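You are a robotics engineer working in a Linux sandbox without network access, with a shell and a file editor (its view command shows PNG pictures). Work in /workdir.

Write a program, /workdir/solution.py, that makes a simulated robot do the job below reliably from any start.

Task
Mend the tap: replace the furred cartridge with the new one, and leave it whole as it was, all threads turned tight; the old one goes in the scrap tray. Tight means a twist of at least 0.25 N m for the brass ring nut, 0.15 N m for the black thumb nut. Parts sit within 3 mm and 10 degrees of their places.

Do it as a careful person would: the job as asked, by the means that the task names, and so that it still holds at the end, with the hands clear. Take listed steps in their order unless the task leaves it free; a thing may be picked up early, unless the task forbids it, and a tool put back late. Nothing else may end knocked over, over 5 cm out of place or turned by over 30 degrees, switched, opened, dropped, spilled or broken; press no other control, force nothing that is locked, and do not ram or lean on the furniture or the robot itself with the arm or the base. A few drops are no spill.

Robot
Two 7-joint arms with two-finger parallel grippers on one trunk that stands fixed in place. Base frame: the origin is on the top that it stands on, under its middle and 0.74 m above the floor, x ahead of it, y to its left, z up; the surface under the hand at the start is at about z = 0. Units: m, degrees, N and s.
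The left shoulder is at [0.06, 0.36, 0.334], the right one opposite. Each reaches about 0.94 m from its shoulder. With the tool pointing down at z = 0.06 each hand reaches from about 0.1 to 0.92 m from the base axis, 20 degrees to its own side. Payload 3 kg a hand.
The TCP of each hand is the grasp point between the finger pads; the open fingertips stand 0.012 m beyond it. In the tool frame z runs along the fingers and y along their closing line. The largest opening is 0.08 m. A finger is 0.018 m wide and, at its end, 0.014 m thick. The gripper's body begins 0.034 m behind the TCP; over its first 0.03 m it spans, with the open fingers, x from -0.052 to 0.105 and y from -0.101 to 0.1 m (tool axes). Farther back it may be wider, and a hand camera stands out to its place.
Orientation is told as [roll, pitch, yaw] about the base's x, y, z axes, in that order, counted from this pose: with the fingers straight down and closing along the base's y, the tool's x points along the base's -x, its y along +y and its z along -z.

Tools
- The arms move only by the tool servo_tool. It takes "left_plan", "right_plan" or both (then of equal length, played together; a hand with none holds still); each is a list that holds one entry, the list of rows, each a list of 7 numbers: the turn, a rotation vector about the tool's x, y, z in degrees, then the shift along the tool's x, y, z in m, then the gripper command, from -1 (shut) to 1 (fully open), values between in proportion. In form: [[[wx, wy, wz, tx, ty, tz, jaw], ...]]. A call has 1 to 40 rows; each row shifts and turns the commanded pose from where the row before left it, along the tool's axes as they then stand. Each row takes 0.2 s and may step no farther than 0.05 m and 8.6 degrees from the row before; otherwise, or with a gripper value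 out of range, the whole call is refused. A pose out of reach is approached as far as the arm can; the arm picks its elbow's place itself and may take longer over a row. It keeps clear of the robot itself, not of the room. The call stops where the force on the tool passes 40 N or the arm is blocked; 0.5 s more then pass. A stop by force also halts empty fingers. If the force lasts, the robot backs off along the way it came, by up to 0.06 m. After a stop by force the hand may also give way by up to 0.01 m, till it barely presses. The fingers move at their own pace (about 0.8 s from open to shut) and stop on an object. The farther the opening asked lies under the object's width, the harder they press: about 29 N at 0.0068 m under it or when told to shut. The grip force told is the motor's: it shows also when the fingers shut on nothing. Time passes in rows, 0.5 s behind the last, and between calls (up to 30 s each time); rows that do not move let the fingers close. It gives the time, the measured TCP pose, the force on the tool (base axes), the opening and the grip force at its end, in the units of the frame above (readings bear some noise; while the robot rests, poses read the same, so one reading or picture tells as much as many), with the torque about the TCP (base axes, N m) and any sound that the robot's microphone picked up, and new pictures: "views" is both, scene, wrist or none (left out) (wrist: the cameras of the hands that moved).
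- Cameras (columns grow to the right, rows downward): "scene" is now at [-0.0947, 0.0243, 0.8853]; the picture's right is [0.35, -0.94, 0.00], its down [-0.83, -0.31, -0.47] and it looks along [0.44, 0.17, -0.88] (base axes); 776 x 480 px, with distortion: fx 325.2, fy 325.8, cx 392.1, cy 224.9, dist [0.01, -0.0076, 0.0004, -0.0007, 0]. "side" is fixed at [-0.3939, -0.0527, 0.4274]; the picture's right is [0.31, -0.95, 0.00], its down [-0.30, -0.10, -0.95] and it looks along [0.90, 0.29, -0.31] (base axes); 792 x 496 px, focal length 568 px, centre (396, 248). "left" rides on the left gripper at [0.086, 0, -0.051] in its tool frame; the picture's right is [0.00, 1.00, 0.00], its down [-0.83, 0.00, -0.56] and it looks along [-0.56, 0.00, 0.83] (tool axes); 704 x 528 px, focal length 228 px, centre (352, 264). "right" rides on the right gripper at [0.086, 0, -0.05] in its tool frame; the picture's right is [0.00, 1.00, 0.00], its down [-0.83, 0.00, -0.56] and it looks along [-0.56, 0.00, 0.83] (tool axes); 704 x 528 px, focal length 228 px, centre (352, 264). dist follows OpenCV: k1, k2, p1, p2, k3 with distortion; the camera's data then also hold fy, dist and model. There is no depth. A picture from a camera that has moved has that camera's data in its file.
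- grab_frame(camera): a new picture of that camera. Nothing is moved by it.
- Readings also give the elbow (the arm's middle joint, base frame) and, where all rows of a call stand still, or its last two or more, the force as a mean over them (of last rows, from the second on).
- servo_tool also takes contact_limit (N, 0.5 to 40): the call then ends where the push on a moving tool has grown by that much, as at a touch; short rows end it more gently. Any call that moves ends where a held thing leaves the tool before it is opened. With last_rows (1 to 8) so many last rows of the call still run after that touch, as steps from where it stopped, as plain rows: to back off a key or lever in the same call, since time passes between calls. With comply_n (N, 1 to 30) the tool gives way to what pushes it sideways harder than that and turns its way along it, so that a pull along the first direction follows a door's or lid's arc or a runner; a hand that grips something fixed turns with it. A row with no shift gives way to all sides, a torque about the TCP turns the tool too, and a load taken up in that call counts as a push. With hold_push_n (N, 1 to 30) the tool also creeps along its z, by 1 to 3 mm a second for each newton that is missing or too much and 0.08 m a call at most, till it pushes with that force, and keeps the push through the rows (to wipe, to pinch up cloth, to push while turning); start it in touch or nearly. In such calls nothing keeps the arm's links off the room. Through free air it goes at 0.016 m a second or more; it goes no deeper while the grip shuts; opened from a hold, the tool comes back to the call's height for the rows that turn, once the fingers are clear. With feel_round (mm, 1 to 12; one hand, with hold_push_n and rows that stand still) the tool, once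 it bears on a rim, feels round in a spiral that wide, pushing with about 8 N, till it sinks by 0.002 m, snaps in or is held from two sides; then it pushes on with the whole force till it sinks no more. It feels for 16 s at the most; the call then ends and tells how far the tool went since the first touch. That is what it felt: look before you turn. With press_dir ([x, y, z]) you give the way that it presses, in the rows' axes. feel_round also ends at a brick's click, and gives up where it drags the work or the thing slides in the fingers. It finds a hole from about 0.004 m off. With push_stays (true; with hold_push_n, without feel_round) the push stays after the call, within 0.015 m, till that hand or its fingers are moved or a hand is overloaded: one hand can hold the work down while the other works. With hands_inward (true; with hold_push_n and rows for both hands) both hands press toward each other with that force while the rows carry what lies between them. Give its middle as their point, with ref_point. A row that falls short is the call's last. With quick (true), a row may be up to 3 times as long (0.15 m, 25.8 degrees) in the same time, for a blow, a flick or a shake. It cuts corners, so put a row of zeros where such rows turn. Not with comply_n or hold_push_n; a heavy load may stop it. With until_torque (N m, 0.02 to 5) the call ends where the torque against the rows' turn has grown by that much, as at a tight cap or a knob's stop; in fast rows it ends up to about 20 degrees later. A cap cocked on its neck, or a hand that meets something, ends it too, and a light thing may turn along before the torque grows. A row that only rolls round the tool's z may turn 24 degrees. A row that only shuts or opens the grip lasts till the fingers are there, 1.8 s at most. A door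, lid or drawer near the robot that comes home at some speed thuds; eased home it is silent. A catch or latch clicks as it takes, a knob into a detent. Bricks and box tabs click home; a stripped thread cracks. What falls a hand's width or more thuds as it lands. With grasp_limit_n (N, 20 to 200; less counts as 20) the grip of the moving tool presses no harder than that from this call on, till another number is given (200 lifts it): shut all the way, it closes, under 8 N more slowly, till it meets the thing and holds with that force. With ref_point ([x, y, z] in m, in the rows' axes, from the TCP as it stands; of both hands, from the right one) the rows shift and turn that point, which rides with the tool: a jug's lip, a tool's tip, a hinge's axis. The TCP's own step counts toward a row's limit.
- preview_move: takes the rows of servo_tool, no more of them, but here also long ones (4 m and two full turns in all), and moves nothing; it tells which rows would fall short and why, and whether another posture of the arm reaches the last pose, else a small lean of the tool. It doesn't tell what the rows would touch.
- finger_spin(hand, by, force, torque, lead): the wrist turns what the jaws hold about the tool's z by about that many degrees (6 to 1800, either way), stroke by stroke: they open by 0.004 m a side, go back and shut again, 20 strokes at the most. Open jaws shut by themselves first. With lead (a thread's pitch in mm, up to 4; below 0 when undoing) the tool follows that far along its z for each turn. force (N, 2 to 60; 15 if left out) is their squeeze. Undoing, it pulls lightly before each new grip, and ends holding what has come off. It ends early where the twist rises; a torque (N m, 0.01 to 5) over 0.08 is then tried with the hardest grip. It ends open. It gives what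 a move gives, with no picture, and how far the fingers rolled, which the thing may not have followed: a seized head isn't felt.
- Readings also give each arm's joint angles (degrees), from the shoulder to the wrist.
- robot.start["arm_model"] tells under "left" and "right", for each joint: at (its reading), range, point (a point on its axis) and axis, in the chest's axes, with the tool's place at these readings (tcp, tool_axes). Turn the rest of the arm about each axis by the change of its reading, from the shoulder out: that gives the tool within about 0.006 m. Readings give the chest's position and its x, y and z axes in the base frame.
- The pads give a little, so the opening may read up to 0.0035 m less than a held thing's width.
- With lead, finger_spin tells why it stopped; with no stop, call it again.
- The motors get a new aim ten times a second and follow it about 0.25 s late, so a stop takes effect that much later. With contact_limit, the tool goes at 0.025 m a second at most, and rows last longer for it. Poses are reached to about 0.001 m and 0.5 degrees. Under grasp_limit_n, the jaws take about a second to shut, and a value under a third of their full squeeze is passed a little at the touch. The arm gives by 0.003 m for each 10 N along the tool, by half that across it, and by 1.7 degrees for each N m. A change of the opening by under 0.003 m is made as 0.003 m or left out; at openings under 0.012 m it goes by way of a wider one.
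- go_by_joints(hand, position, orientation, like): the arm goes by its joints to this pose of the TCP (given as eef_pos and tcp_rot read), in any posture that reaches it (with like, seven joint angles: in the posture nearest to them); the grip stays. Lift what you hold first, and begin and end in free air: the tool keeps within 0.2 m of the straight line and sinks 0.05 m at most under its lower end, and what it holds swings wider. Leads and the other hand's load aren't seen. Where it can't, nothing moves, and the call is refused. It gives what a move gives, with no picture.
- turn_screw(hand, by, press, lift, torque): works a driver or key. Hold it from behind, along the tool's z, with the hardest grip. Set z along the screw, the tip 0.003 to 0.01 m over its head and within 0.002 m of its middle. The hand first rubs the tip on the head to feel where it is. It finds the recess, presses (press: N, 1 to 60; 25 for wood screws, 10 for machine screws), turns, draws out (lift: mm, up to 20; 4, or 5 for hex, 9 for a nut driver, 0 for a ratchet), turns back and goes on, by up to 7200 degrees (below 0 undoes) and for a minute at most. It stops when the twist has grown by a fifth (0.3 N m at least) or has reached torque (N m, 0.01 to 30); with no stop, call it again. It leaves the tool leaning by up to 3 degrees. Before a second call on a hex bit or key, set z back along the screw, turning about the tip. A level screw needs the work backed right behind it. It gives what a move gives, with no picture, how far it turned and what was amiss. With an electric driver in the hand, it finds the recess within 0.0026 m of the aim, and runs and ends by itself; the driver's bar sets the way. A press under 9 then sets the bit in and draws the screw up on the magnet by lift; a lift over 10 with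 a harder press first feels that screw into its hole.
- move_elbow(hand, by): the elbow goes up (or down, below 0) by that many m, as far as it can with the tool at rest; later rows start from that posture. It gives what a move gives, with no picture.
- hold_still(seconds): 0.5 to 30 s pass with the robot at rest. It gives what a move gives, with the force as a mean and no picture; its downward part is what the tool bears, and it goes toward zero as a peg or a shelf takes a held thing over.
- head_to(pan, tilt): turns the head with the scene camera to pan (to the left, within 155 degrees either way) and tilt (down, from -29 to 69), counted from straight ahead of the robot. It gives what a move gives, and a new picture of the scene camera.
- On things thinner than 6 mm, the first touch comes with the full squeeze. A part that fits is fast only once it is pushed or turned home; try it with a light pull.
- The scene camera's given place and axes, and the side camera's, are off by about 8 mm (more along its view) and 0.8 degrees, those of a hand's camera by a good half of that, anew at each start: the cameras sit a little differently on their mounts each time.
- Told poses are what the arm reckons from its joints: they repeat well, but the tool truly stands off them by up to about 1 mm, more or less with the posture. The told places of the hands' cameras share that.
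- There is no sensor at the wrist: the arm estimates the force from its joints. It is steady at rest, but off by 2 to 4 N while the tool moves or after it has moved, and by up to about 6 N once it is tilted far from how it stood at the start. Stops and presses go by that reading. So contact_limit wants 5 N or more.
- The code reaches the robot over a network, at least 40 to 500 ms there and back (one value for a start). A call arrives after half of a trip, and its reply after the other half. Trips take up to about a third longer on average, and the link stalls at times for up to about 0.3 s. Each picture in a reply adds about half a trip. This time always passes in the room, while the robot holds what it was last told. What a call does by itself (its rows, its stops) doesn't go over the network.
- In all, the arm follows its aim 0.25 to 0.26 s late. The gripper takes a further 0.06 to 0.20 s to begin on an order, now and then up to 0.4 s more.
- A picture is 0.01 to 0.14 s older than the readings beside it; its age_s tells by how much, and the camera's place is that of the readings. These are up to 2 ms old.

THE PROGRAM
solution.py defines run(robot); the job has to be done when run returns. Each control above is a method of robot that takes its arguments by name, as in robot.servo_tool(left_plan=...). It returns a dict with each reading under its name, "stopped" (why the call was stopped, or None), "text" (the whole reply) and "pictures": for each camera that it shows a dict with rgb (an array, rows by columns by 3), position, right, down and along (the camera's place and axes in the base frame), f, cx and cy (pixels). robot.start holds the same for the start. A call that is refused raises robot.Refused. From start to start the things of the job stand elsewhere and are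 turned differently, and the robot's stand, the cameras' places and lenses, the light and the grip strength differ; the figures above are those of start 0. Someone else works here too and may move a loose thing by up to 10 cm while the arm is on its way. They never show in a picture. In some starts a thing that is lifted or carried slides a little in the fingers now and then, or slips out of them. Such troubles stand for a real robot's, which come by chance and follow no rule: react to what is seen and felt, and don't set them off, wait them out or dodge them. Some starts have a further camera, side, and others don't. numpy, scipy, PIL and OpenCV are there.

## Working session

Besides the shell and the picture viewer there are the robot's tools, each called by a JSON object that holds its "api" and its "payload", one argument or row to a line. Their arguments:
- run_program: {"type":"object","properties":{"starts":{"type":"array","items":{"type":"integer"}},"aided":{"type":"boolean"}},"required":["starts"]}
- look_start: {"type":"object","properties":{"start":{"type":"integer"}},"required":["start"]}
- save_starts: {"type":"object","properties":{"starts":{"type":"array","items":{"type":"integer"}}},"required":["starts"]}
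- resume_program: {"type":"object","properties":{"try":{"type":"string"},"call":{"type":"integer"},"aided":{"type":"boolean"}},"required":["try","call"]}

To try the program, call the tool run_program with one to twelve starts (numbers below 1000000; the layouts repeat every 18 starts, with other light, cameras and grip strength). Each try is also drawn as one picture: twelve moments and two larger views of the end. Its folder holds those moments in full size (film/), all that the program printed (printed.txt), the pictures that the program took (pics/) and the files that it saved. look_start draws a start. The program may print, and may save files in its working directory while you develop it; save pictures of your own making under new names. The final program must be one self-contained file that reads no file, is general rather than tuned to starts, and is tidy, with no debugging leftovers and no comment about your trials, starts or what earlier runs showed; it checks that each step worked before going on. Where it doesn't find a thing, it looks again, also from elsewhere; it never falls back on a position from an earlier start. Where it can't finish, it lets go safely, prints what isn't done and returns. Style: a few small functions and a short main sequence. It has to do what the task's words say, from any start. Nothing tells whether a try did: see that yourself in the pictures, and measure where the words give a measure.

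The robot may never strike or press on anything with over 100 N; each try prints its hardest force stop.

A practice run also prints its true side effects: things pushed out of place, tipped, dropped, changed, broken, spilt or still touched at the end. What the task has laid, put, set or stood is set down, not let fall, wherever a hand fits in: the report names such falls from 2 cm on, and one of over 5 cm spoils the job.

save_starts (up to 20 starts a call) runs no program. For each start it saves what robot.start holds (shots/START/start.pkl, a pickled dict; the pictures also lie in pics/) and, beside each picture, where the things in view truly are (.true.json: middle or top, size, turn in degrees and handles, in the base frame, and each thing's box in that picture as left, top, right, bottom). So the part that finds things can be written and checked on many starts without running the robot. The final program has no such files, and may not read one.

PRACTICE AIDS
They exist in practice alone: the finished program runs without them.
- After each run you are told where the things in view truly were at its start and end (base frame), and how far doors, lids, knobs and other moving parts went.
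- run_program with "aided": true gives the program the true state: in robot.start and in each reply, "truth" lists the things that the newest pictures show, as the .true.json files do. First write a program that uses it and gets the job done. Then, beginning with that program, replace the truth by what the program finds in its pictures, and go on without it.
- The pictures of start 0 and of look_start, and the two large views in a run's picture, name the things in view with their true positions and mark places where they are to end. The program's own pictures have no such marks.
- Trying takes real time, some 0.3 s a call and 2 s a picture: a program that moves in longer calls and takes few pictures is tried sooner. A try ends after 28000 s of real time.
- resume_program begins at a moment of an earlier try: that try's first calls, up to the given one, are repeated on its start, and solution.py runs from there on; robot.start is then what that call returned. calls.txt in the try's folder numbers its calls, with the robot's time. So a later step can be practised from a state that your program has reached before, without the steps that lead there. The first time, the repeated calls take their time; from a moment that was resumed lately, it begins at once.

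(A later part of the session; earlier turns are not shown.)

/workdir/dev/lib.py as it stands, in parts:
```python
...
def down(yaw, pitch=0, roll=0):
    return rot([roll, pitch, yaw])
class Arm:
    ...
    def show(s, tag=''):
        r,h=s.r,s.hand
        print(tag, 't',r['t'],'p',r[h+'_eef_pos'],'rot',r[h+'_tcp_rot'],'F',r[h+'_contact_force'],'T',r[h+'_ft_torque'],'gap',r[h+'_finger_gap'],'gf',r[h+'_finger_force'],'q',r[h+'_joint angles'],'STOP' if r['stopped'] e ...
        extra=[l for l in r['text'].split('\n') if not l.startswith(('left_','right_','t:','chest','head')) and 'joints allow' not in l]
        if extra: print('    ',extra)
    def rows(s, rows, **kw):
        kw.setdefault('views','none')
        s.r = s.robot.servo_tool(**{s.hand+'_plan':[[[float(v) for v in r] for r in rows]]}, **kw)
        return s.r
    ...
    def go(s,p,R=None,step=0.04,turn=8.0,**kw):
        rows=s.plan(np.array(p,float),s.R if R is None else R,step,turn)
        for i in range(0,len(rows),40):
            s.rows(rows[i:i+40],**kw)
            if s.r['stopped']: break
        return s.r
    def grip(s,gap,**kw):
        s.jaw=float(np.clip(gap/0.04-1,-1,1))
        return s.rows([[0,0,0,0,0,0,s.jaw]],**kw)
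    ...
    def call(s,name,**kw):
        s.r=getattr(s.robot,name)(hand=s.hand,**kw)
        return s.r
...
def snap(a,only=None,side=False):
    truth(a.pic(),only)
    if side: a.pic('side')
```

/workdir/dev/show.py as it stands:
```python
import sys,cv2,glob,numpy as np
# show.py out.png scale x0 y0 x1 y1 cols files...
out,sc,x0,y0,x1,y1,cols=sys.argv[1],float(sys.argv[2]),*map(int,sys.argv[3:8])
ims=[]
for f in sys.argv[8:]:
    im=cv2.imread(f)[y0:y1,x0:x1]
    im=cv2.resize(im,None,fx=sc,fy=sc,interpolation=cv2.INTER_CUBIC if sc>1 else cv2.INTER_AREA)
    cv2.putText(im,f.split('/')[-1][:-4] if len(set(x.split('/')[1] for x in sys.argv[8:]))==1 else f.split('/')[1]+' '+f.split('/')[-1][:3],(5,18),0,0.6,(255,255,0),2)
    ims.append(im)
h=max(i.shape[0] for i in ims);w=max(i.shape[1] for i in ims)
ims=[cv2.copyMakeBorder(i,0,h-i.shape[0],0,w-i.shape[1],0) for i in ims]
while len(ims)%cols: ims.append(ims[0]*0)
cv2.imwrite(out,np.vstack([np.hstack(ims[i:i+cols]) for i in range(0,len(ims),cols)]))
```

View /workdir/pics/a.png

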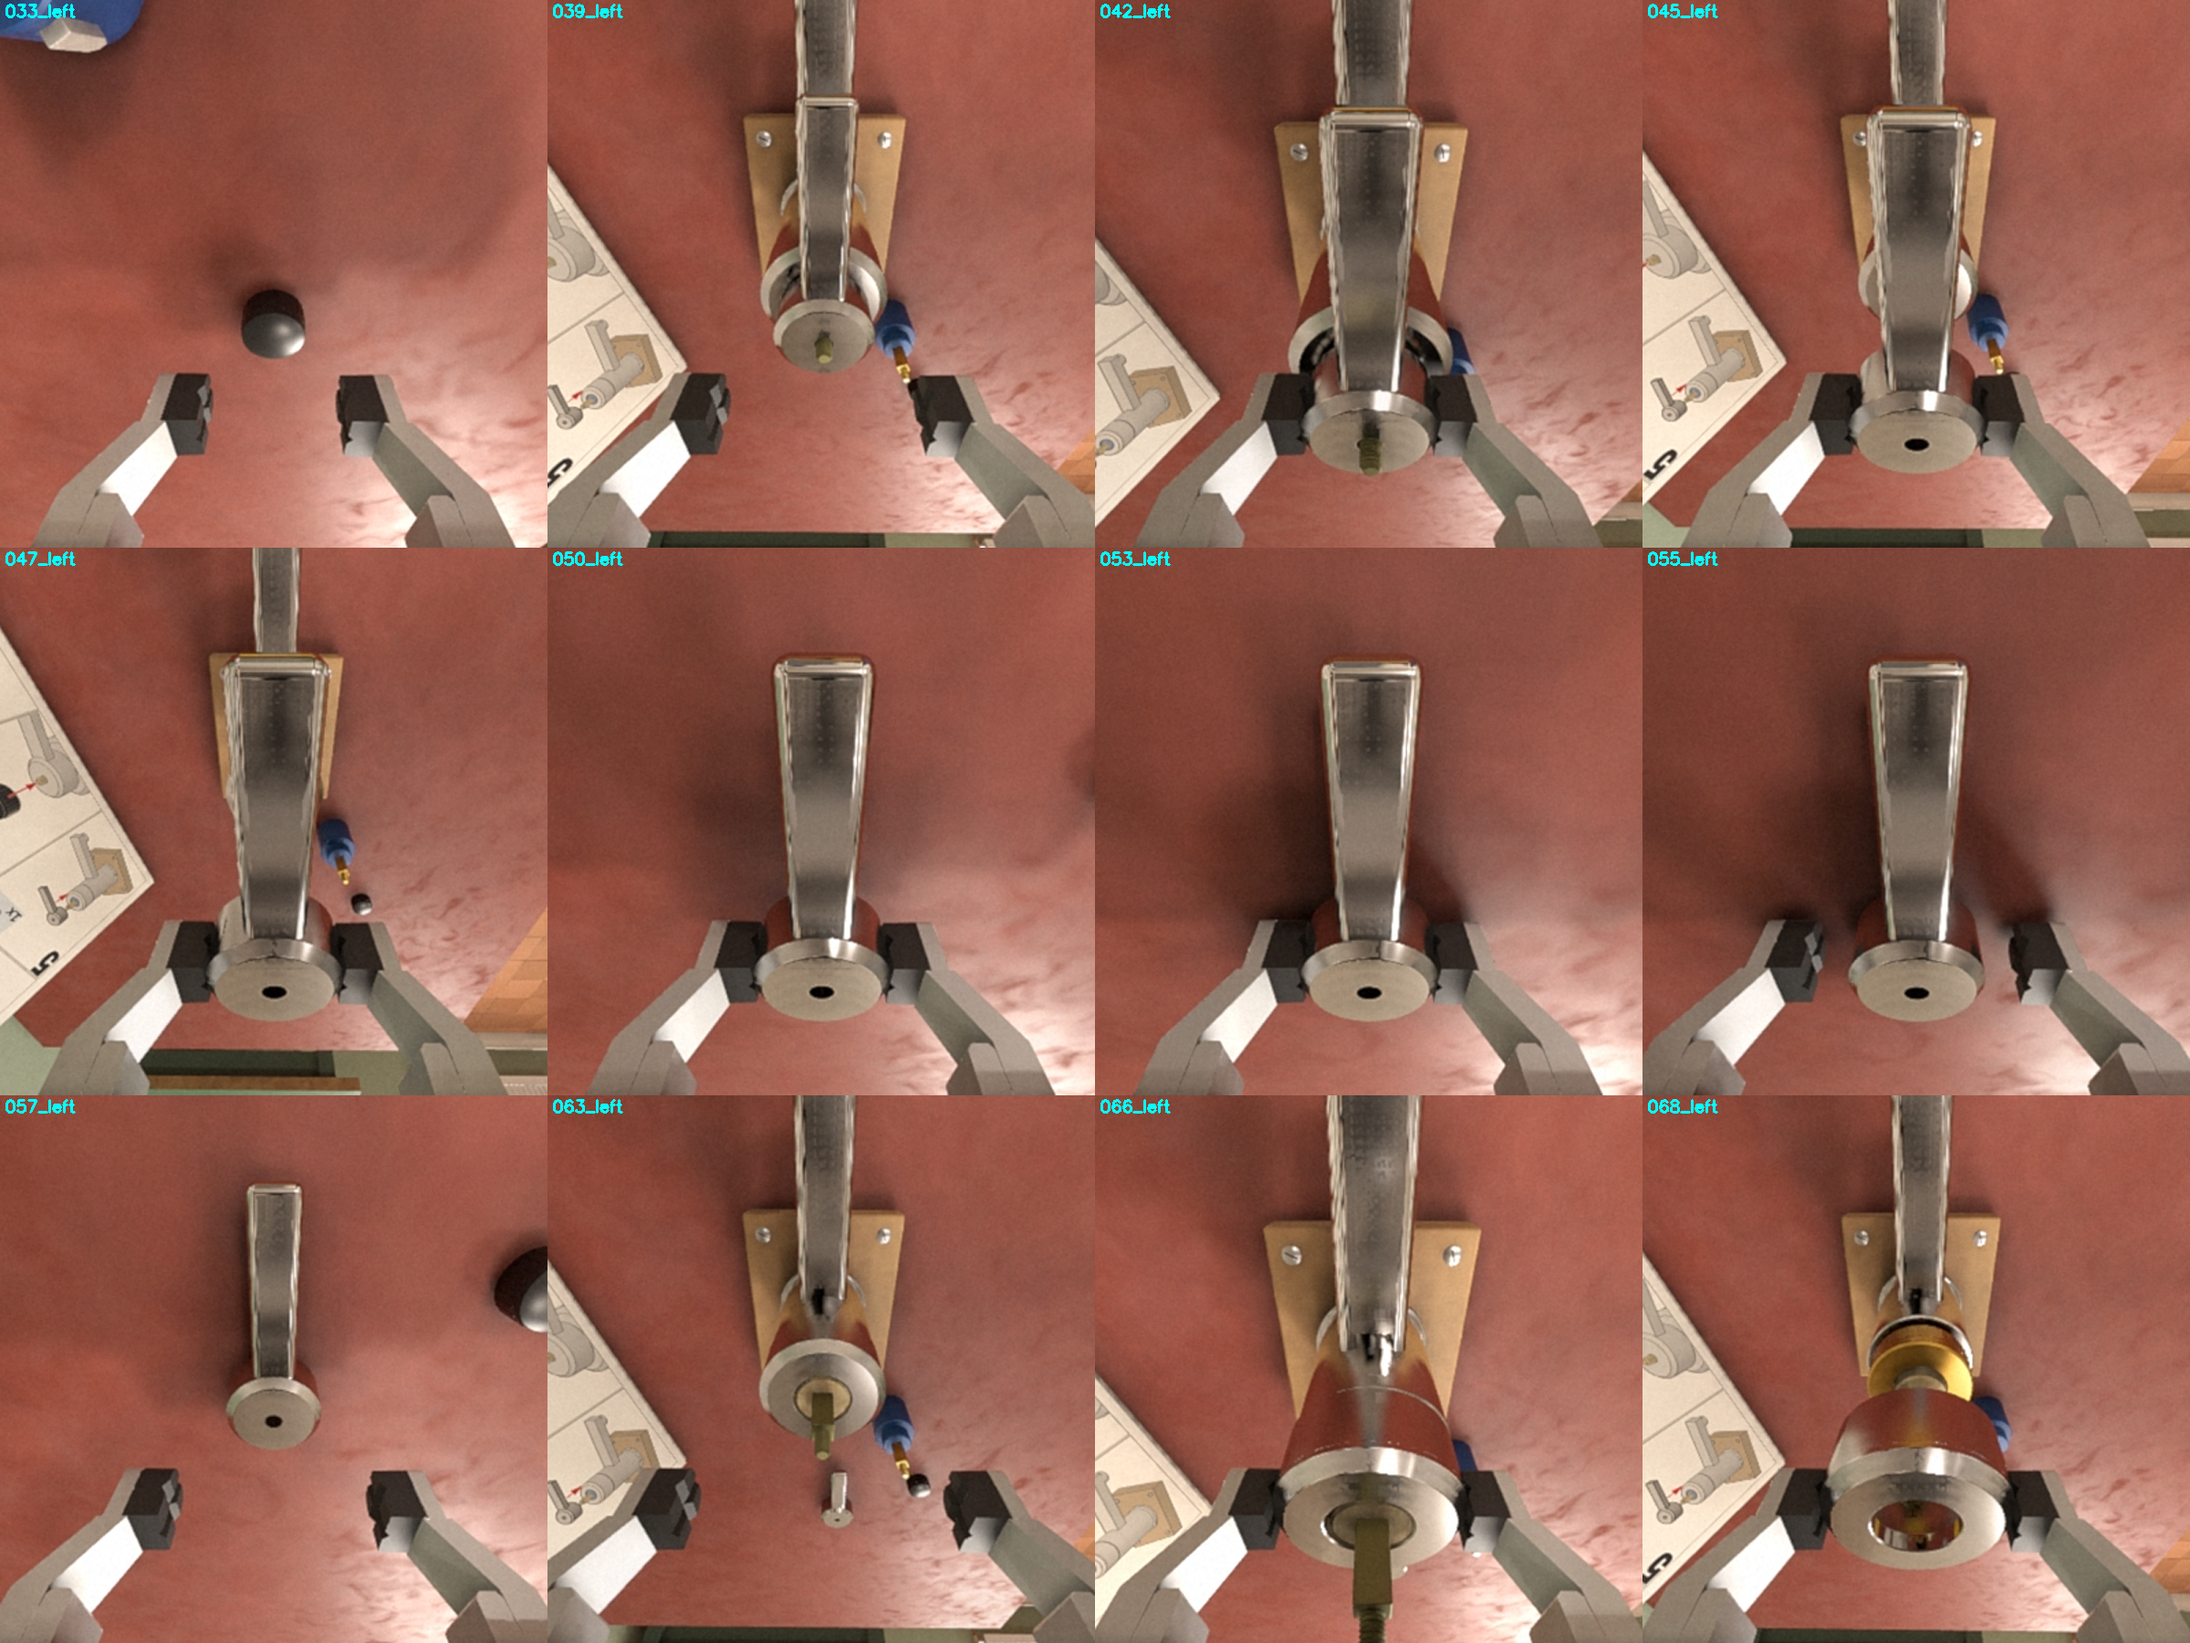

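```bash
cd /workdir; cat > dev/e4.py <<'EOF'
def run(robot):
    a=Arm(robot,'left'); a.jaw=-1
    tap=np.array([0.375,0.247])
    a.go([*tap,0.23],down(45))
    P=np.array([0.62,0.37])
    a.go([*P,0.23]); a.show()
    a.go([*P,0.04]); a.show()
    a.go([*P,0.005],contact_limit=5,step=0.005); a.show('down')
    a.grip(0.08)
    a.go([*P,0.07])
    snap(a,['cover'])
    a.go([*P,0.23])
    a.go([*tap,0.23],down(45))
    a.go([*tap,0.17],down(45)); a.show()
    snap(a,['ring'])
    a.grip(0.065)
    a.go([*tap,0.125],down(45),step=0.01); a.show()
    a.grip(0); a.show('ring')
    snap(a,['ring'],True)
    for i in range(6):
        a.call('finger_spin',by=-360,lead=-1.5,force=25,torque=1.0); a.show('spin')
        snap(a,['ring'])
        if a.r[a.hand+'_finger_force']>3: break
    a.go([*tap,0.19],step=0.01); a.show()
    snap(a,['ring','furred'])
    a.go([*tap,0.23],down(45))
    P=np.array([0.53,0.3])
    a.go([*P,0.23]); a.show()
    a.go([*P,0.04]); a.show()
    a.go([*P,0.005],contact_limit=5,step=0.005); a.show('down')
    a.grip(0.08)
    a.go([*P,0.07])
    snap(a,['ring'])
    a.go([*P,0.23])
    a.go([*tap,0.23],down(45))
    a.go([*tap,0.17],down(45)); a.show()
    snap(a,['furred'],True)
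EOF
cat dev/lib.py dev/e4.py > solution.py
```

```text
(no output)
```

{"api": "resume_program", "payload": {
  "try": "004_start0",
  "call": 56,
  "aided": true
}}

```text
start 0: the program ran to its end; ended at 336 s after 38 calls; force stops 0; side effects: none; picture: runs/005_start0/film.png
truly, at the start (base frame, m): cartridge middle [0.409, 0.372, 0.04], turned 160.0 degrees; mixer lever middle [0.353, 0.226, 0.139], turned -135.0 degrees; chrome cover middle [0.375, 0.247, 0.112], turned -135.0 degrees; black thumb nut middle [0.375, 0.247, 0.158], turned -135.0 degrees; mixer scrap top [0.184, 0.071, 0.004], turned -135.0 degrees; leaflet middle [0.581, 0.045, 0.133], turned -122.0 degrees
truly, at the end (base frame, m): cartridge middle [0.409, 0.372, 0.04], turned 160.0 degrees; mixer lever middle [0.529, 0.429, 0.011], turned -134.0 degrees; brass ring nut middle [0.53, 0.3, 0.009], turned 45.0 degrees; chrome cover middle [0.62, 0.371, 0.014], turned -134.0 degrees; black thumb nut middle [0.451, 0.481, 0.009], turned 39.0 degrees; furred cartridge middle [0.374, 0.248, 0.118], turned -135.0 degrees; mixer scrap top [0.184, 0.071, 0.004], turned -135.0 degrees; leaflet middle [0.581, 0.045, 0.133], turned -122.0 degrees; scrap tray middle [0.184, 0.071, 0.015], turned -135.0 degrees
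167.2, 22.1, 23.9, 50.1]  
     ['fingers rolled: -360.0', 'strokes: 3']
      TRUE brass ring nut [0.375, 0.247, 0.113] [0.048, 0.048, 0.017] yaw -135.0 tilt 0 [0.105, 0.122]
spin t 297.5 p [0.375, 0.2476, 0.1283] rot [-0.3, 0.8, 45.9] F [-1.1, 0.1, -0.7] T [0.12, -0.12, 0.06] gap 0.0731 gf 0.2 q [-15.3, -12.6, 40.3, 167.3, 22.6, 24.0, 49.5]  
     ['fingers rolled: -360.0', 'strokes: 3']
      TRUE brass ring nut [0.375, 0.247, 0.115] [0.048, 0.048, 0.017] yaw -134.0 tilt 0 [0.106, 0.123]
spin t 317.5 p [0.375, 0.2473, 0.1338] rot [0.8, 0.4, 126.2] F [-0.5, -0.1, -2.0] T [0.13, -0.03, -0.08] gap 0.0478 gf 22.8 q [-36.8, -22.4, 66.7, 165.2, 43.8, 31.8, 115.3] STOP it has come off its thread and is still held
     ['fingers rolled: -260.0', 'strokes: 2', 'stopped: it has come off its thread and is still held']
      TRUE brass ring nut [0.375, 0.247, 0.118] [0.048, 0.048, 0.017] yaw 126.0 tilt 1 [0.109, 0.127]
 t 319.4 p [0.3745, 0.2469, 0.1911] rot [0.8, 0.4, 126.2] F [0.0, 0.0, -0.8] T [0.09, 0.06, -0.04] gap 0.0477 gf 28.8 q [-35.1, -42.0, 62.5, 162.9, 49.9, 52.4, 110.1]  
      TRUE brass ring nut [0.374, 0.247, 0.175] [0.048, 0.048, 0.017] yaw 126.0 tilt 1 [0.166, 0.184]
      TRUE furred cartridge [0.374, 0.248, 0.118] [0.035, 0.038, 0.079] yaw -135.0 tilt 0 [0.078, 0.157]
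 t 324.8 p [0.5301, 0.2997, 0.2288] rot [-0.1, 0.0, 45.4] F [0.8, -0.5, -1.0] T [-0.03, 0.04, 0.14] gap 0.0477 gf 28.5 q [-43.5, -6.4, 50.8, 140.1, 7.1, 44.1, 47.5]  
 t 327.1 p [0.53, 0.3, 0.0393] rot [-0.1, 0.0, 45.4] F [-1.2, -1.3, 0.0] T [0.06, -0.08, 0.03] gap 0.0477 gf 28.0 q [-28.8, 27.9, 30.0, 138.4, -39.4, 21.5, 81.0]  
down t 328.7 p [0.5307, 0.3, 0.0243] rot [-0.1, 0.0, 45.4] F [-0.2, 0.1, 0.4] T [0.1, -0.09, 0.13] gap 0.0478 gf 28.8 q [-26.4, 30.2, 27.1, 137.3, -41.6, 20.1, 82.7] STOP stopped in row 5 (left hand): the force on the tool changed by as much as was asked; the commanded pose now lies on the row's line, as far along as the tool got
     ["stopped in row 5 (left hand): the force on the tool changed by as much as was asked; the commanded pose now lies on the row's line, as far along as the tool got"]
      TRUE brass ring nut [0.53, 0.3, 0.009] [0.048, 0.048, 0.017] yaw 45.0 tilt 0 [0.0, 0.017]
 t 335.3 p [0.3744, 0.2463, 0.1703] rot [0.2, 0.1, 44.8] F [0.2, -0.7, -0.6] T [0.11, 0.03, 0.02] gap 0.0798 gf 0.1 q [-24.3, -27.7, 52.2, 165.3, 36.0, 38.6, 39.6]  
      TRUE furred cartridge [0.374, 0.248, 0.118] [0.035, 0.038, 0.079] yaw -135.0 tilt 0 [0.078, 0.157]
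```

```bash
cd /workdir; cat runs/005_start0/printed.txt | cut -c1-230 | head -24; cat runs/005_start0/calls.txt | tail -4 | tr '\n' ';'; ls runs/005_start0/pics | grep png | tr '\n' ' '; python3 dev/show.py pics/a.png 1.5 182 160 522 460 4 $(ls runs/005_start0/pics/*left.png | tail -12)
```

```text
 t 176.6 p [0.6196, 0.3706, 0.2302] rot [-0.3, 0.2, 45.3] F [-1.3, -0.2, -0.3] T [0.02, -0.13, 0.07] gap 0.0549 gf 29.2 q [-47.2, 13.2, 47.3, 122.8, -12.3, 48.8, 52.8]  
 t 179.0 p [0.6205, 0.3711, 0.0405] rot [-0.3, 0.3, 45.3] F [-2.1, 0.5, 0.1] T [0.04, -0.1, 0.08] gap 0.0549 gf 28.9 q [-34.7, 37.2, 31.0, 121.5, -36.6, 30.7, 68.8]  
down t 180.7 p [0.62, 0.3711, 0.0238] rot [-0.3, 0.3, 45.3] F [0.4, -1.1, -0.5] T [0.14, 0.03, 0.12] gap 0.0549 gf 29.2 q [-33.1, 39.2, 29.1, 120.7, -37.9, 29.3, 69.7] STOP stopped in row 6 (left hand): the force on the tool chang
     ["stopped in row 6 (left hand): the force on the tool changed by as much as was asked; the commanded pose now lies on the row's line, as far along as the tool got"]
      TRUE chrome cover [0.62, 0.371, 0.014] [0.055, 0.055, 0.028] yaw -134.0 tilt 0 [0.0, 0.028]
 t 187.7 p [0.3754, 0.2467, 0.1707] rot [0.3, 0.4, 44.8] F [-0.8, 0.6, -0.6] T [-0.01, -0.02, 0.14] gap 0.08 gf 0.1 q [-26.2, -28.4, 53.9, 164.9, 37.6, 39.6, 38.1]  
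      TRUE brass ring nut [0.375, 0.247, 0.11] [0.048, 0.048, 0.017] yaw -135.0 tilt 0 [0.102, 0.119]
 t 190.6 p [0.3754, 0.2473, 0.1249] rot [0.1, 0.0, 44.9] F [1.6, -0.8, -1.0] T [-0.01, 0.15, 0.2] gap 0.0649 gf 0.1 q [-33.0, -16.2, 61.6, 166.2, 34.2, 25.9, 41.0]  
ring t 192.3 p [0.3751, 0.2476, 0.1249] rot [0.2, 0.0, 44.9] F [-1.6, 4.1, 0.8] T [-0.11, -0.05, 0.1] gap 0.048 gf 29.1 q [-33.0, -16.3, 61.6, 166.2, 34.2, 25.9, 41.0]  
      TRUE brass ring nut [0.375, 0.247, 0.11] [0.048, 0.048, 0.017] yaw -135.0 tilt 0 [0.102, 0.119]
spin t 226.8 p [0.3748, 0.2472, 0.1264] rot [0.2, 0.3, 45.4] F [-1.0, -1.7, 0.4] T [0.23, -0.06, 0.1] gap 0.0731 gf 0.0 q [-18.2, -12.5, 43.7, 167.1, 22.2, 24.0, 49.7]  
     ['fingers rolled: -360.0', 'strokes: 3']
      TRUE brass ring nut [0.375, 0.247, 0.112] [0.048, 0.048, 0.017] yaw -135.0 tilt 0 [0.103, 0.12]
spin t 262.5 p [0.3747, 0.2473, 0.1276] rot [0.1, 0.3, 45.7] F [-1.9, -0.3, -1.1] T [0.17, -0.01, -0.06] gap 0.0731 gf 0.1 q [-16.8, -12.6, 42.3, 167.2, 22.1, 23.9, 50.1]  
     ['fingers rolled: -360.0', 'strokes: 3']
      TRUE brass ring nut [0.375, 0.247, 0.113] [0.048, 0.048, 0.017] yaw -135.0 tilt 0 [0.105, 0.122]
spin t 297.5 p [0.375, 0.2476, 0.1283] rot [-0.3, 0.8, 45.9] F [-1.1, 0.1, -0.7] T [0.12, -0.12, 0.06] gap 0.0731 gf 0.2 q [-15.3, -12.6, 40.3, 167.3, 22.6, 24.0, 49.5]  
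     ['fingers rolled: -360.0', 'strokes: 3']
      TRUE brass ring nut [0.375, 0.247, 0.115] [0.048, 0.048, 0.017] yaw -134.0 tilt 0 [0.106, 0.123]
spin t 317.5 p [0.375, 0.2473, 0.1338] rot [0.8, 0.4, 126.2] F [-0.5, -0.1, -2.0] T [0.13, -0.03, -0.08] gap 0.0478 gf 22.8 q [-36.8, -22.4, 66.7, 165.2, 43.8, 31.8, 115.3] STOP it has come off its thread and is still held
     ['fingers rolled: -260.0', 'strokes: 2', 'stopped: it has come off its thread and is still held']
      TRUE brass ring nut [0.375, 0.247, 0.118] [0.048, 0.048, 0.017] yaw 126.0 tilt 1 [0.109, 0.127]
 t 319.4 p [0.3745, 0.2469, 0.1911] rot [0.8, 0.4, 126.2] F [0.0, 0.0, -0.8] T [0.09, 0.06, -0.04] gap 0.0477 gf 28.8 q [-35.1, -42.0, 62.5, 162.9, 49.9, 52.4, 110.1]  
      TRUE brass ring nut [0.374, 0.247, 0.175] [0.048, 0.048, 0.017] yaw 126.0 tilt 1 [0.166, 0.184]
91 334.3 s servo_tool;92 335.3 s servo_tool;93 335.4 s grab_frame;94 335.5 s grab_frame;077_left.png 082_left.png 086_left.png 087_side.png 090_left.png 093_left.png 096_left.png 099_left.png 101_left.png 108_left.png 113_left.png 114_side.png 
```

View /workdir/pics/a.png

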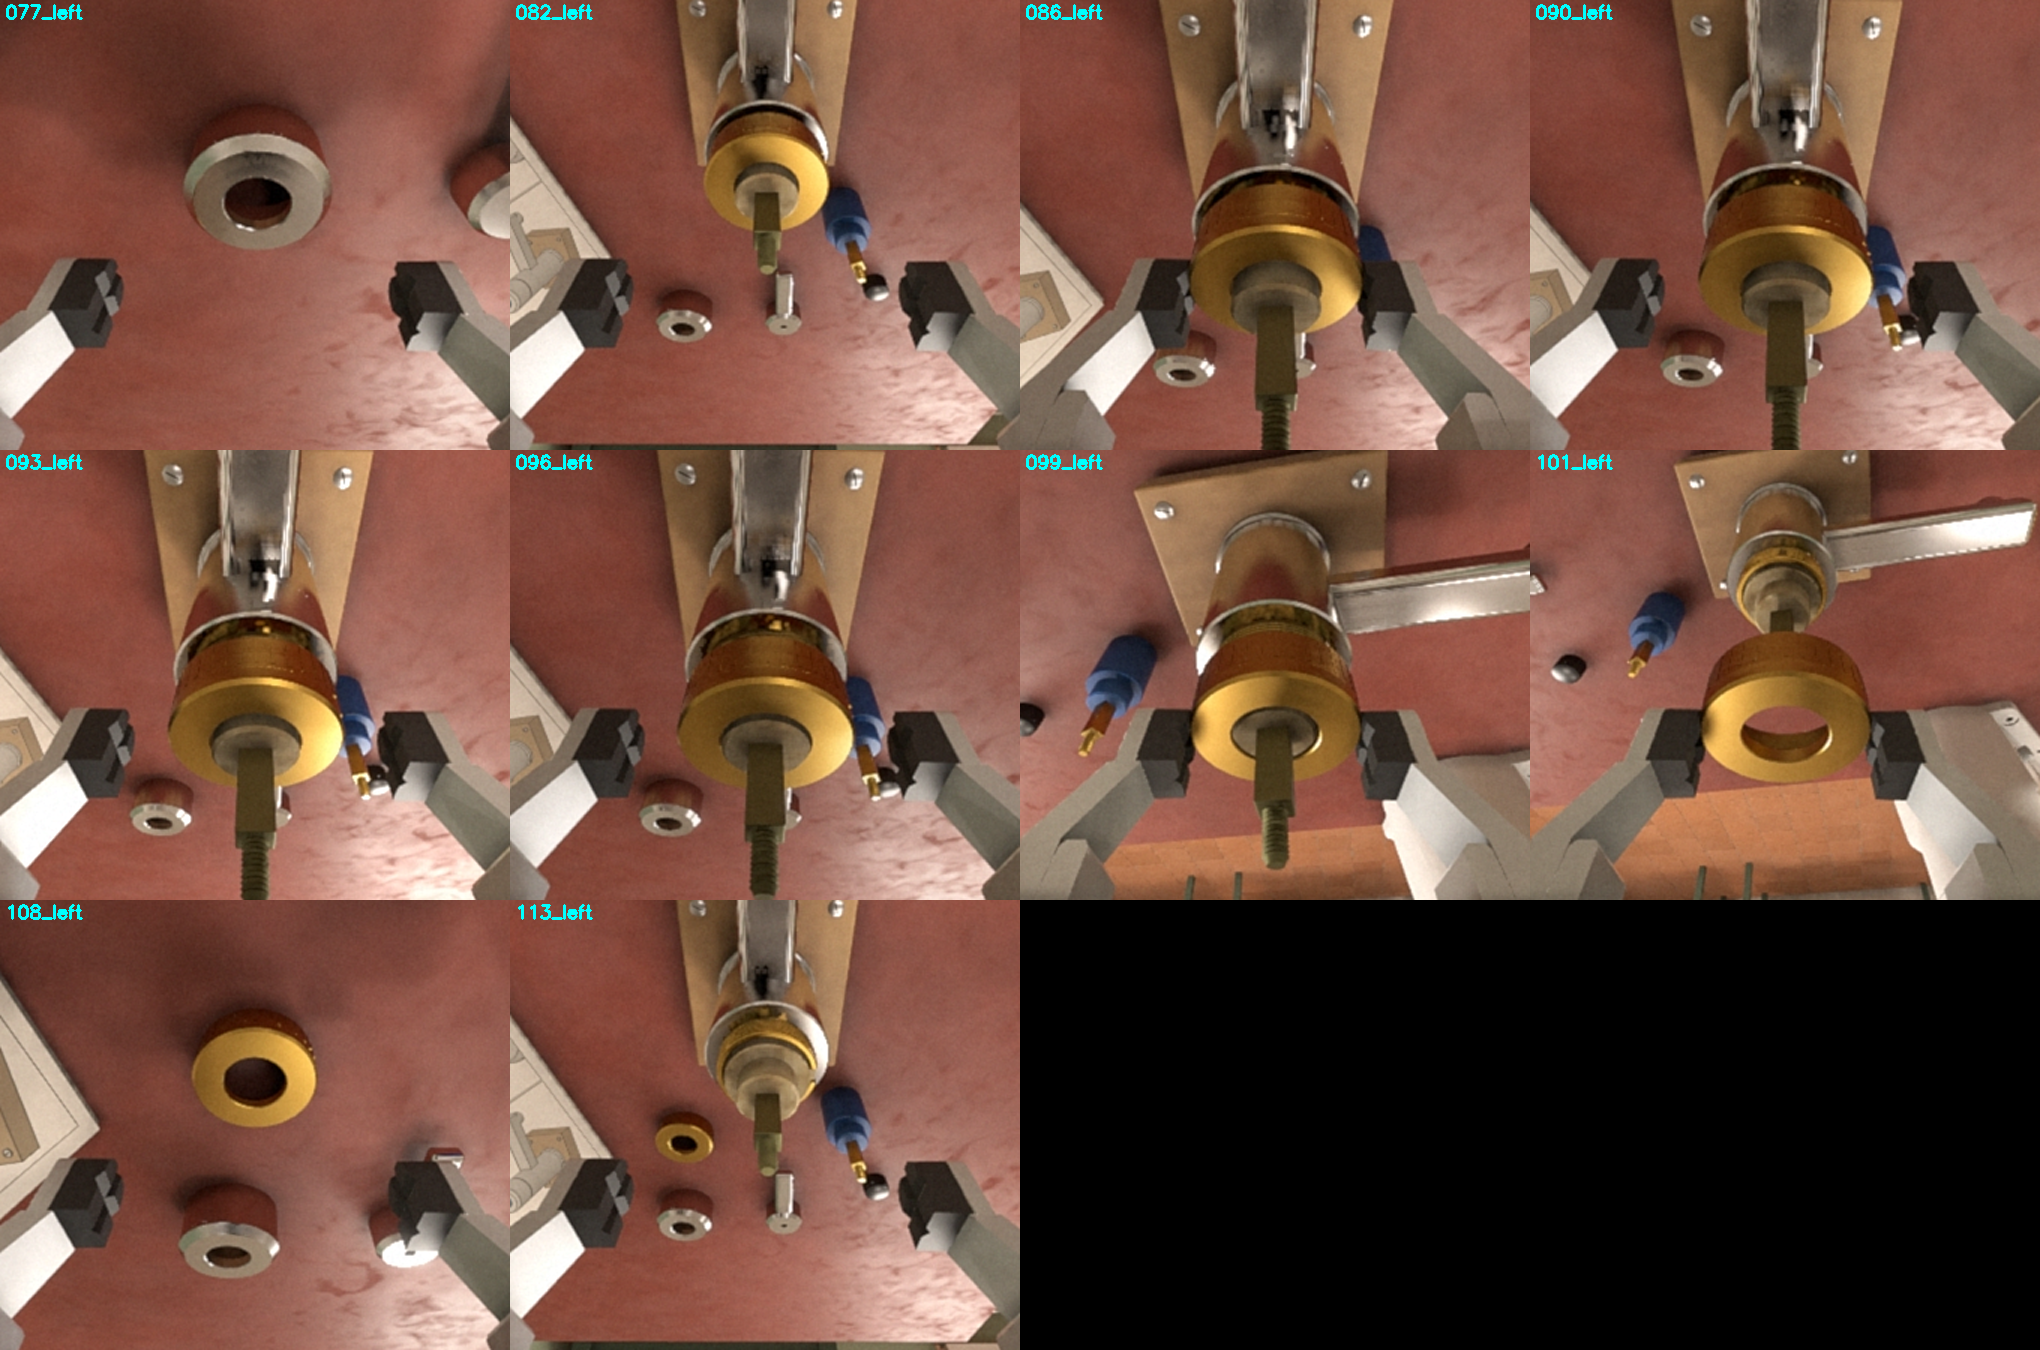

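```bash
cd /workdir; cat > dev/e5.py <<'EOF'
def run(robot):
    a=Arm(robot,'left'); a.jaw=1
    tap=np.array([0.375,0.247])
    a.grip(0.04)
    a.go([*tap,0.141],down(45),step=0.01); a.show()
    a.grip(0); a.show('stem')
    snap(a,['furred'])
    for z in (0.143,0.146,0.15,0.16,0.17,0.18,0.19):
        a.go([*tap,z],down(45),step=0.003); a.show('pull')
    snap(a,['furred'])
    a.go([*tap,0.23],down(45))
    P=np.array([0.184,0.071])
    a.go([*P,0.23]); a.show()
    a.go([*P,0.09]); a.show()
    a.go([*P,0.05],contact_limit=5,step=0.005); a.show('down')
    a.grip(0.04)
    a.go([*P,0.11])
    snap(a,['furred'])
    a.go([*P,0.23])
    a.go([*tap,0.23],down(45))
    a.go([*tap,0.14],down(45)); a.show()
    snap(a,['xx'],True)
    a.go([*tap,0.14],down(-45)); a.show()
    snap(a,['xx'])
    a.go([*tap,0.2],down(0)); a.show()
    print('fine steps')
    for i in range(3):
        a.rows([[0,0,0,0,0,0,a.jaw]]); print(a.p,a.r['left_tcp_rot'])
    for d in ([0.0003,0,0],[0,0.0003,0],[0,-0.0003,0],[0,0,0.0003]):
        print(d)
        for i in range(6):
            a.rows([[0,0,0,*d,a.jaw]]); print(a.p,a.r['left_tcp_rot'])
    print('out and back')
    for d in ([0.02,0,0],[0,0.02,0],[0,-0.02,0],[0,0,-0.02],[0,0,-0.02],[0,0,-0.02],[0,0,-0.002],[0,0,-0.002]):
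        a.rows([[0,0,0,*d,a.jaw],[0,0,0,*(-np.array(d)),a.jaw]]); print(d,a.p,a.r['left_tcp_rot'])
        a.rows([[0,0,0,0,0,0,a.jaw]]*3); print('   still',a.p,a.r['left_tcp_rot'])
EOF
cat dev/lib.py dev/e5.py > solution.py
```

```text
(no output)
```

{"api": "resume_program", "payload": {
  "try": "005_start0",
  "call": 92,
  "aided": true
}}

```text
start 0: the program ran to its end; ended at 405 s after 70 calls; force stops 0; side effects: none; picture: runs/006_start0/film.png
truly, at the start (base frame, m): cartridge middle [0.409, 0.372, 0.04], turned 160.0 degrees; mixer lever middle [0.353, 0.226, 0.139], turned -135.0 degrees; chrome cover middle [0.375, 0.247, 0.112], turned -135.0 degrees; black thumb nut middle [0.375, 0.247, 0.158], turned -135.0 degrees; mixer scrap top [0.184, 0.071, 0.004], turned -135.0 degrees; leaflet middle [0.581, 0.045, 0.133], turned -122.0 degrees
truly, at the end (base frame, m): cartridge middle [0.409, 0.372, 0.04], turned 160.0 degrees; mixer lever middle [0.529, 0.429, 0.011], turned -134.0 degrees; brass ring nut middle [0.531, 0.3, 0.009], turned 45.0 degrees; chrome cover middle [0.62, 0.371, 0.014], turned -134.0 degrees; black thumb nut middle [0.451, 0.481, 0.009], turned 39.0 degrees; furred cartridge middle [0.183, 0.072, 0.044], turned -135.0 degrees; mixer scrap top [0.184, 0.071, 0.004], turned -135.0 degrees; leaflet middle [0.581, 0.045, 0.133], turned -122.0 degrees; scrap tray middle [0.184, 0.071, 0.015], turned -135.0 degrees
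96] rot [-0.2, -0.3, 44.9] F [-0.6, 0.3, -1.2] T [0.04, 0.06, 0.12] gap 0.0395 gf 0.1 q [-25.9, -19.2, 54.2, 166.6, 33.2, 28.8, 41.9]  
 t 363.0 p [0.3749, 0.246, 0.1398] rot [0.3, 0.0, -44.9] F [-0.9, 0.5, -0.7] T [0.0, 0.03, -0.05] gap 0.0395 gf 0.1 q [-11.0, -15.1, 36.3, 167.4, 19.8, 26.2, -38.5]  
 t 365.0 p [0.3749, 0.2474, 0.2001] rot [-0.1, 0.5, 0.1] F [0.2, 0.0, -0.4] T [0.04, 0.03, -0.14] gap 0.0395 gf 0.0 q [-15.8, -30.5, 40.6, 164.6, 29.0, 43.7, -1.1]  
fine steps
[0.375  0.2474 0.1999] [-0.1, 0.5, -0.1]
[0.3749 0.2474 0.1999] [-0.1, 0.5, -0.1]
[0.375  0.2474 0.1999] [-0.1, 0.5, -0.1]
[0.0003, 0, 0]
[0.375  0.2474 0.1999] [-0.1, 0.5, -0.1]
[0.3749 0.2474 0.1999] [-0.1, 0.5, -0.1]
[0.3749 0.2474 0.1999] [-0.1, 0.5, -0.1]
[0.3742 0.2469 0.1998] [-0.1, 0.5, -0.1]
[0.3742 0.2468 0.1999] [-0.1, 0.5, -0.1]
[0.3742 0.2468 0.1998] [-0.1, 0.5, -0.1]
[0, 0.0003, 0]
[0.3735 0.2481 0.1998] [-0.1, 0.5, -0.1]
[0.3736 0.2481 0.1998] [-0.1, 0.5, -0.1]
[0.3736 0.2481 0.1998] [-0.1, 0.5, -0.1]
[0.3734 0.2489 0.1999] [-0.1, 0.5, -0.1]
[0.3734 0.2488 0.1999] [-0.1, 0.5, -0.1]
[0.3734 0.2488 0.1999] [-0.1, 0.5, -0.1]
[0, -0.0003, 0]
[0.3734 0.2488 0.1999] [-0.1, 0.5, -0.1]
[0.3734 0.2488 0.1999] [-0.1, 0.5, -0.1]
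[0.3736 0.2478 0.2   ] [-0.1, 0.5, -0.1]
[0.3735 0.2483 0.2   ] [-0.1, 0.5, -0.1]
[0.3735 0.2483 0.1999] [-0.1, 0.5, -0.1]
[0.3738 0.2473 0.1999] [-0.1, 0.5, -0.1]
[0, 0, 0.0003]
[0.3738 0.2473 0.1999] [-0.1, 0.5, -0.1]
[0.3738 0.2473 0.1999] [-0.1, 0.5, -0.1]
[0.3739 0.2473 0.199 ] [-0.1, 0.5, -0.1]
[0.3739 0.2472 0.1991] [-0.1, 0.5, -0.1]
[0.3739 0.2472 0.1991] [-0.1, 0.5, -0.1]
[0.3739 0.2473 0.1977] [-0.1, 0.5, -0.1]
out and back
[0.02, 0, 0] [0.3737 0.2475 0.1979] [-0.1, 0.5, -0.1]
   still [0.3738 0.2475 0.1978] [-0.1, 0.5, -0.1]
[0, 0.02, 0] [0.3732 0.2472 0.198 ] [0.0, 0.5, -0.1]
   still [0.3733 0.2474 0.198 ] [-0.1, 0.5, -0.1]
[0, -0.02, 0] [0.3737 0.2473 0.1979] [-0.1, 0.5, -0.2]
   still [0.3738 0.2473 0.1977] [-0.1, 0.5, -0.1]
[0, 0, -0.02] [0.3731 0.2476 0.1986] [-0.1, 0.5, -0.1]
   still [0.3732 0.2476 0.1986] [-0.1, 0.5, -0.1]
[0, 0, -0.02] [0.3731 0.2475 0.1983] [-0.1, 0.5, -0.1]
   still [0.3731 0.2474 0.1984] [-0.1, 0.5, -0.1]
[0, 0, -0.02] [0.3733 0.2475 0.1988] [-0.1, 0.5, -0.1]
   still [0.3734 0.2475 0.1988] [-0.1, 0.5, -0.1]
[0, 0, -0.002] [0.3735 0.2475 0.1984] [-0.1, 0.5, -0.1]
   still [0.3735 0.2475 0.1985] [-0.1, 0.5, -0.1]
[0, 0, -0.002] [0.3736 0.2475 0.1979] [-0.1, 0.5, -0.1]
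   still [0.3736 0.2475 0.1979] [-0.1, 0.5, -0.1]
```

```bash
cd /workdir; d=$(ls -d runs/* | tail -1); cut -c1-200 $d/printed.txt; python3 dev/show.py pics/a.png 2 182 100 522 460 3 $(ls $d/pics/*left.png | tail -12)
```

```text
 t 336.4 p [0.3751, 0.2468, 0.1411] rot [0.2, -0.2, 44.8] F [-0.4, -0.5, -1.3] T [0.03, -0.02, 0.17] gap 0.04 gf 0.0 q [-28.1, -20.4, 56.8, 166.1, 34.8, 30.2, 40.8]  
stem t 337.6 p [0.3751, 0.2469, 0.1412] rot [0.2, -0.2, 44.8] F [-0.4, -0.1, -1.0] T [0.01, -0.03, 0.15] gap 0.0085 gf 28.7 q [-28.1, -20.4, 56.8, 166.1, 34.8, 30.2, 40.7]  
      TRUE furred cartridge [0.374, 0.248, 0.118] [0.035, 0.038, 0.079] yaw -135.0 tilt 0 [0.078, 0.157]
pull t 338.5 p [0.3749, 0.2473, 0.1413] rot [-0.3, -0.1, 45.3] F [1.6, 0.6, -3.6] T [-0.09, 0.1, 0.12] gap 0.0085 gf 28.5 q [-27.7, -20.4, 56.3, 166.3, 35.6, 29.9, 40.4]  
pull t 339.5 p [0.3745, 0.2472, 0.1446] rot [0.2, 0.1, 44.8] F [0.9, -0.3, -7.4] T [0.01, -0.07, -0.03] gap 0.0085 gf 28.7 q [-27.4, -21.4, 55.8, 166.0, 35.2, 31.6, 40.3]  
pull t 340.5 p [0.3754, 0.2472, 0.1514] rot [0.3, 0.2, 44.8] F [-2.5, -0.1, -2.4] T [0.24, -0.09, -0.05] gap 0.0085 gf 28.6 q [-26.7, -22.9, 54.8, 165.6, 35.3, 33.6, 40.1]  
pull t 341.7 p [0.3744, 0.2471, 0.1582] rot [-0.2, -0.2, 45.3] F [0.7, 1.3, -11.4] T [0.07, -0.01, 0.03] gap 0.0085 gf 28.8 q [-25.1, -25.0, 53.5, 166.0, 36.4, 34.8, 39.9]  
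pull t 343.9 p [0.3751, 0.2467, 0.1717] rot [-0.2, 0.0, 44.8] F [-0.9, -1.3, -0.8] T [-0.01, -0.04, 0.07] gap 0.0085 gf 28.6 q [-23.8, -27.9, 51.5, 165.5, 36.3, 38.4, 39.2]  
pull t 345.1 p [0.375, 0.2467, 0.18] rot [0.2, -0.2, 45.4] F [-0.8, -1.4, -0.4] T [0.19, 0.03, -0.06] gap 0.0085 gf 28.8 q [-23.4, -29.9, 50.8, 165.0, 35.7, 40.8, 40.1]  
pull t 346.5 p [0.3749, 0.2476, 0.1904] rot [0.0, 0.2, 44.9] F [0.7, -0.6, -1.6] T [0.18, 0.02, -0.2] gap 0.0085 gf 29.2 q [-22.5, -31.8, 48.9, 164.6, 35.5, 43.5, 39.2]  
      TRUE furred cartridge [0.374, 0.249, 0.167] [0.035, 0.038, 0.079] yaw -135.0 tilt 0 [0.127, 0.207]
 t 349.4 p [0.1841, 0.071, 0.2293] rot [0.0, 0.2, 44.9] F [1.5, 1.6, -0.4] T [-0.05, 0.34, 0.01] gap 0.0085 gf 28.9 q [11.7, -58.7, 59.6, 163.4, 52.9, 68.1, 71.8]  
 t 350.8 p [0.1843, 0.0705, 0.0899] rot [0.0, 0.2, 44.9] F [-0.1, -0.7, -0.7] T [0.12, 0.09, 0.16] gap 0.0085 gf 28.7 q [-8.0, -40.1, 94.6, 163.9, 76.1, 41.6, 61.2]  
down t 352.8 p [0.1842, 0.071, 0.0673] rot [0.0, 0.2, 44.9] F [-1.8, 0.6, -2.0] T [-0.03, -0.05, 0.11] gap 0.0085 gf 28.9 q [-15.2, -39.5, 103.2, 162.4, 81.5, 38.9, 57.6] STOP stopped in row 6 (left h
     ["stopped in row 6 (left hand): the force on the tool changed by as much as was asked; the commanded pose now lies on the row's line, as far along as the tool got"]
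      TRUE furred cartridge [0.183, 0.072, 0.044] [0.035, 0.038, 0.079] yaw -135.0 tilt 0 [0.004, 0.083]
 t 359.7 p [0.3748, 0.2477, 0.1396] rot [-0.2, -0.3, 44.9] F [-0.6, 0.3, -1.2] T [0.04, 0.06, 0.12] gap 0.0395 gf 0.1 q [-25.9, -19.2, 54.2, 166.6, 33.2, 28.8, 41.9]  
 t 363.0 p [0.3749, 0.246, 0.1398] rot [0.3, 0.0, -44.9] F [-0.9, 0.5, -0.7] T [0.0, 0.03, -0.05] gap 0.0395 gf 0.1 q [-11.0, -15.1, 36.3, 167.4, 19.8, 26.2, -38.5]  
 t 365.0 p [0.3749, 0.2474, 0.2001] rot [-0.1, 0.5, 0.1] F [0.2, 0.0, -0.4] T [0.04, 0.03, -0.14] gap 0.0395 gf 0.0 q [-15.8, -30.5, 40.6, 164.6, 29.0, 43.7, -1.1]  
fine steps
[0.375  0.2474 0.1999] [-0.1, 0.5, -0.1]
[0.3749 0.2474 0.1999] [-0.1, 0.5, -0.1]
[0.375  0.2474 0.1999] [-0.1, 0.5, -0.1]
[0.0003, 0, 0]
[0.375  0.2474 0.1999] [-0.1, 0.5, -0.1]
[0.3749 0.2474 0.1999] [-0.1, 0.5, -0.1]
[0.3749 0.2474 0.1999] [-0.1, 0.5, -0.1]
[0.3742 0.2469 0.1998] [-0.1, 0.5, -0.1]
[0.3742 0.2468 0.1999] [-0.1, 0.5, -0.1]
[0.3742 0.2468 0.1998] [-0.1, 0.5, -0.1]
[0, 0.0003, 0]
[0.3735 0.2481 0.1998] [-0.1, 0.5, -0.1]
[0.3736 0.2481 0.1998] [-0.1, 0.5, -0.1]
[0.3736 0.2481 0.1998] [-0.1, 0.5, -0.1]
[0.3734 0.2489 0.1999] [-0.1, 0.5, -0.1]
[0.3734 0.2488 0.1999] [-0.1, 0.5, -0.1]
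[0.3734 0.2488 0.1999] [-0.1, 0.5, -0.1]
[0, -0.0003, 0]
[0.3734 0.2488 0.1999] [-0.1, 0.5, -0.1]
[0.3734 0.2488 0.1999] [-0.1, 0.5, -0.1]
[0.3736 0.2478 0.2   ] [-0.1, 0.5, -0.1]
[0.3735 0.2483 0.2   ] [-0.1, 0.5, -0.1]
[0.3735 0.2483 0.1999] [-0.1, 0.5, -0.1]
[0.3738 0.2473 0.1999] [-0.1, 0.5, -0.1]
[0, 0, 0.0003]
[0.3738 0.2473 0.1999] [-0.1, 0.5, -0.1]
[0.3738 0.2473 0.1999] [-0.1, 0.5, -0.1]
[0.3739 0.2473 0.199 ] [-0.1, 0.5, -0.1]
[0.3739 0.2472 0.1991] [-0.1, 0.5, -0.1]
[0.3739 0.2472 0.1991] [-0.1, 0.5, -0.1]
[0.3739 0.2473 0.1977] [-0.1, 0.5, -0.1]
out and back
[0.02, 0, 0] [0.3737 0.2475 0.1979] [-0.1, 0.5, -0.1]
   still [0.3738 0.2475 0.1978] [-0.1, 0.5, -0.1]
[0, 0.02, 0] [0.3732 0.2472 0.198 ] [0.0, 0.5, -0.1]
   still [0.3733 0.2474 0.198 ] [-0.1, 0.5, -0.1]
[0, -0.02, 0] [0.3737 0.2473 0.1979] [-0.1, 0.5, -0.2]
   still [0.3738 0.2473 0.1977] [-0.1, 0.5, -0.1]
[0, 0, -0.02] [0.3731 0.2476 0.1986] [-0.1, 0.5, -0.1]
   still [0.3732 0.2476 0.1986] [-0.1, 0.5, -0.1]
[0, 0, -0.02] [0.3731 0.2475 0.1983] [-0.1, 0.5, -0.1]
   still [0.3731 0.2474 0.1984] [-0.1, 0.5, -0.1]
[0, 0, -0.02] [0.3733 0.2475 0.1988] [-0.1, 0.5, -0.1]
   still [0.3734 0.2475 0.1988] [-0.1, 0.5, -0.1]
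[0, 0, -0.002] [0.3735 0.2475 0.1984] [-0.1, 0.5, -0.1]
   still [0.3735 0.2475 0.1985] [-0.1, 0.5, -0.1]
[0, 0, -0.002] [0.3736 0.2475 0.1979] [-0.1, 0.5, -0.1]
   still [0.3736 0.2475 0.1979] [-0.1, 0.5, -0.1]
```

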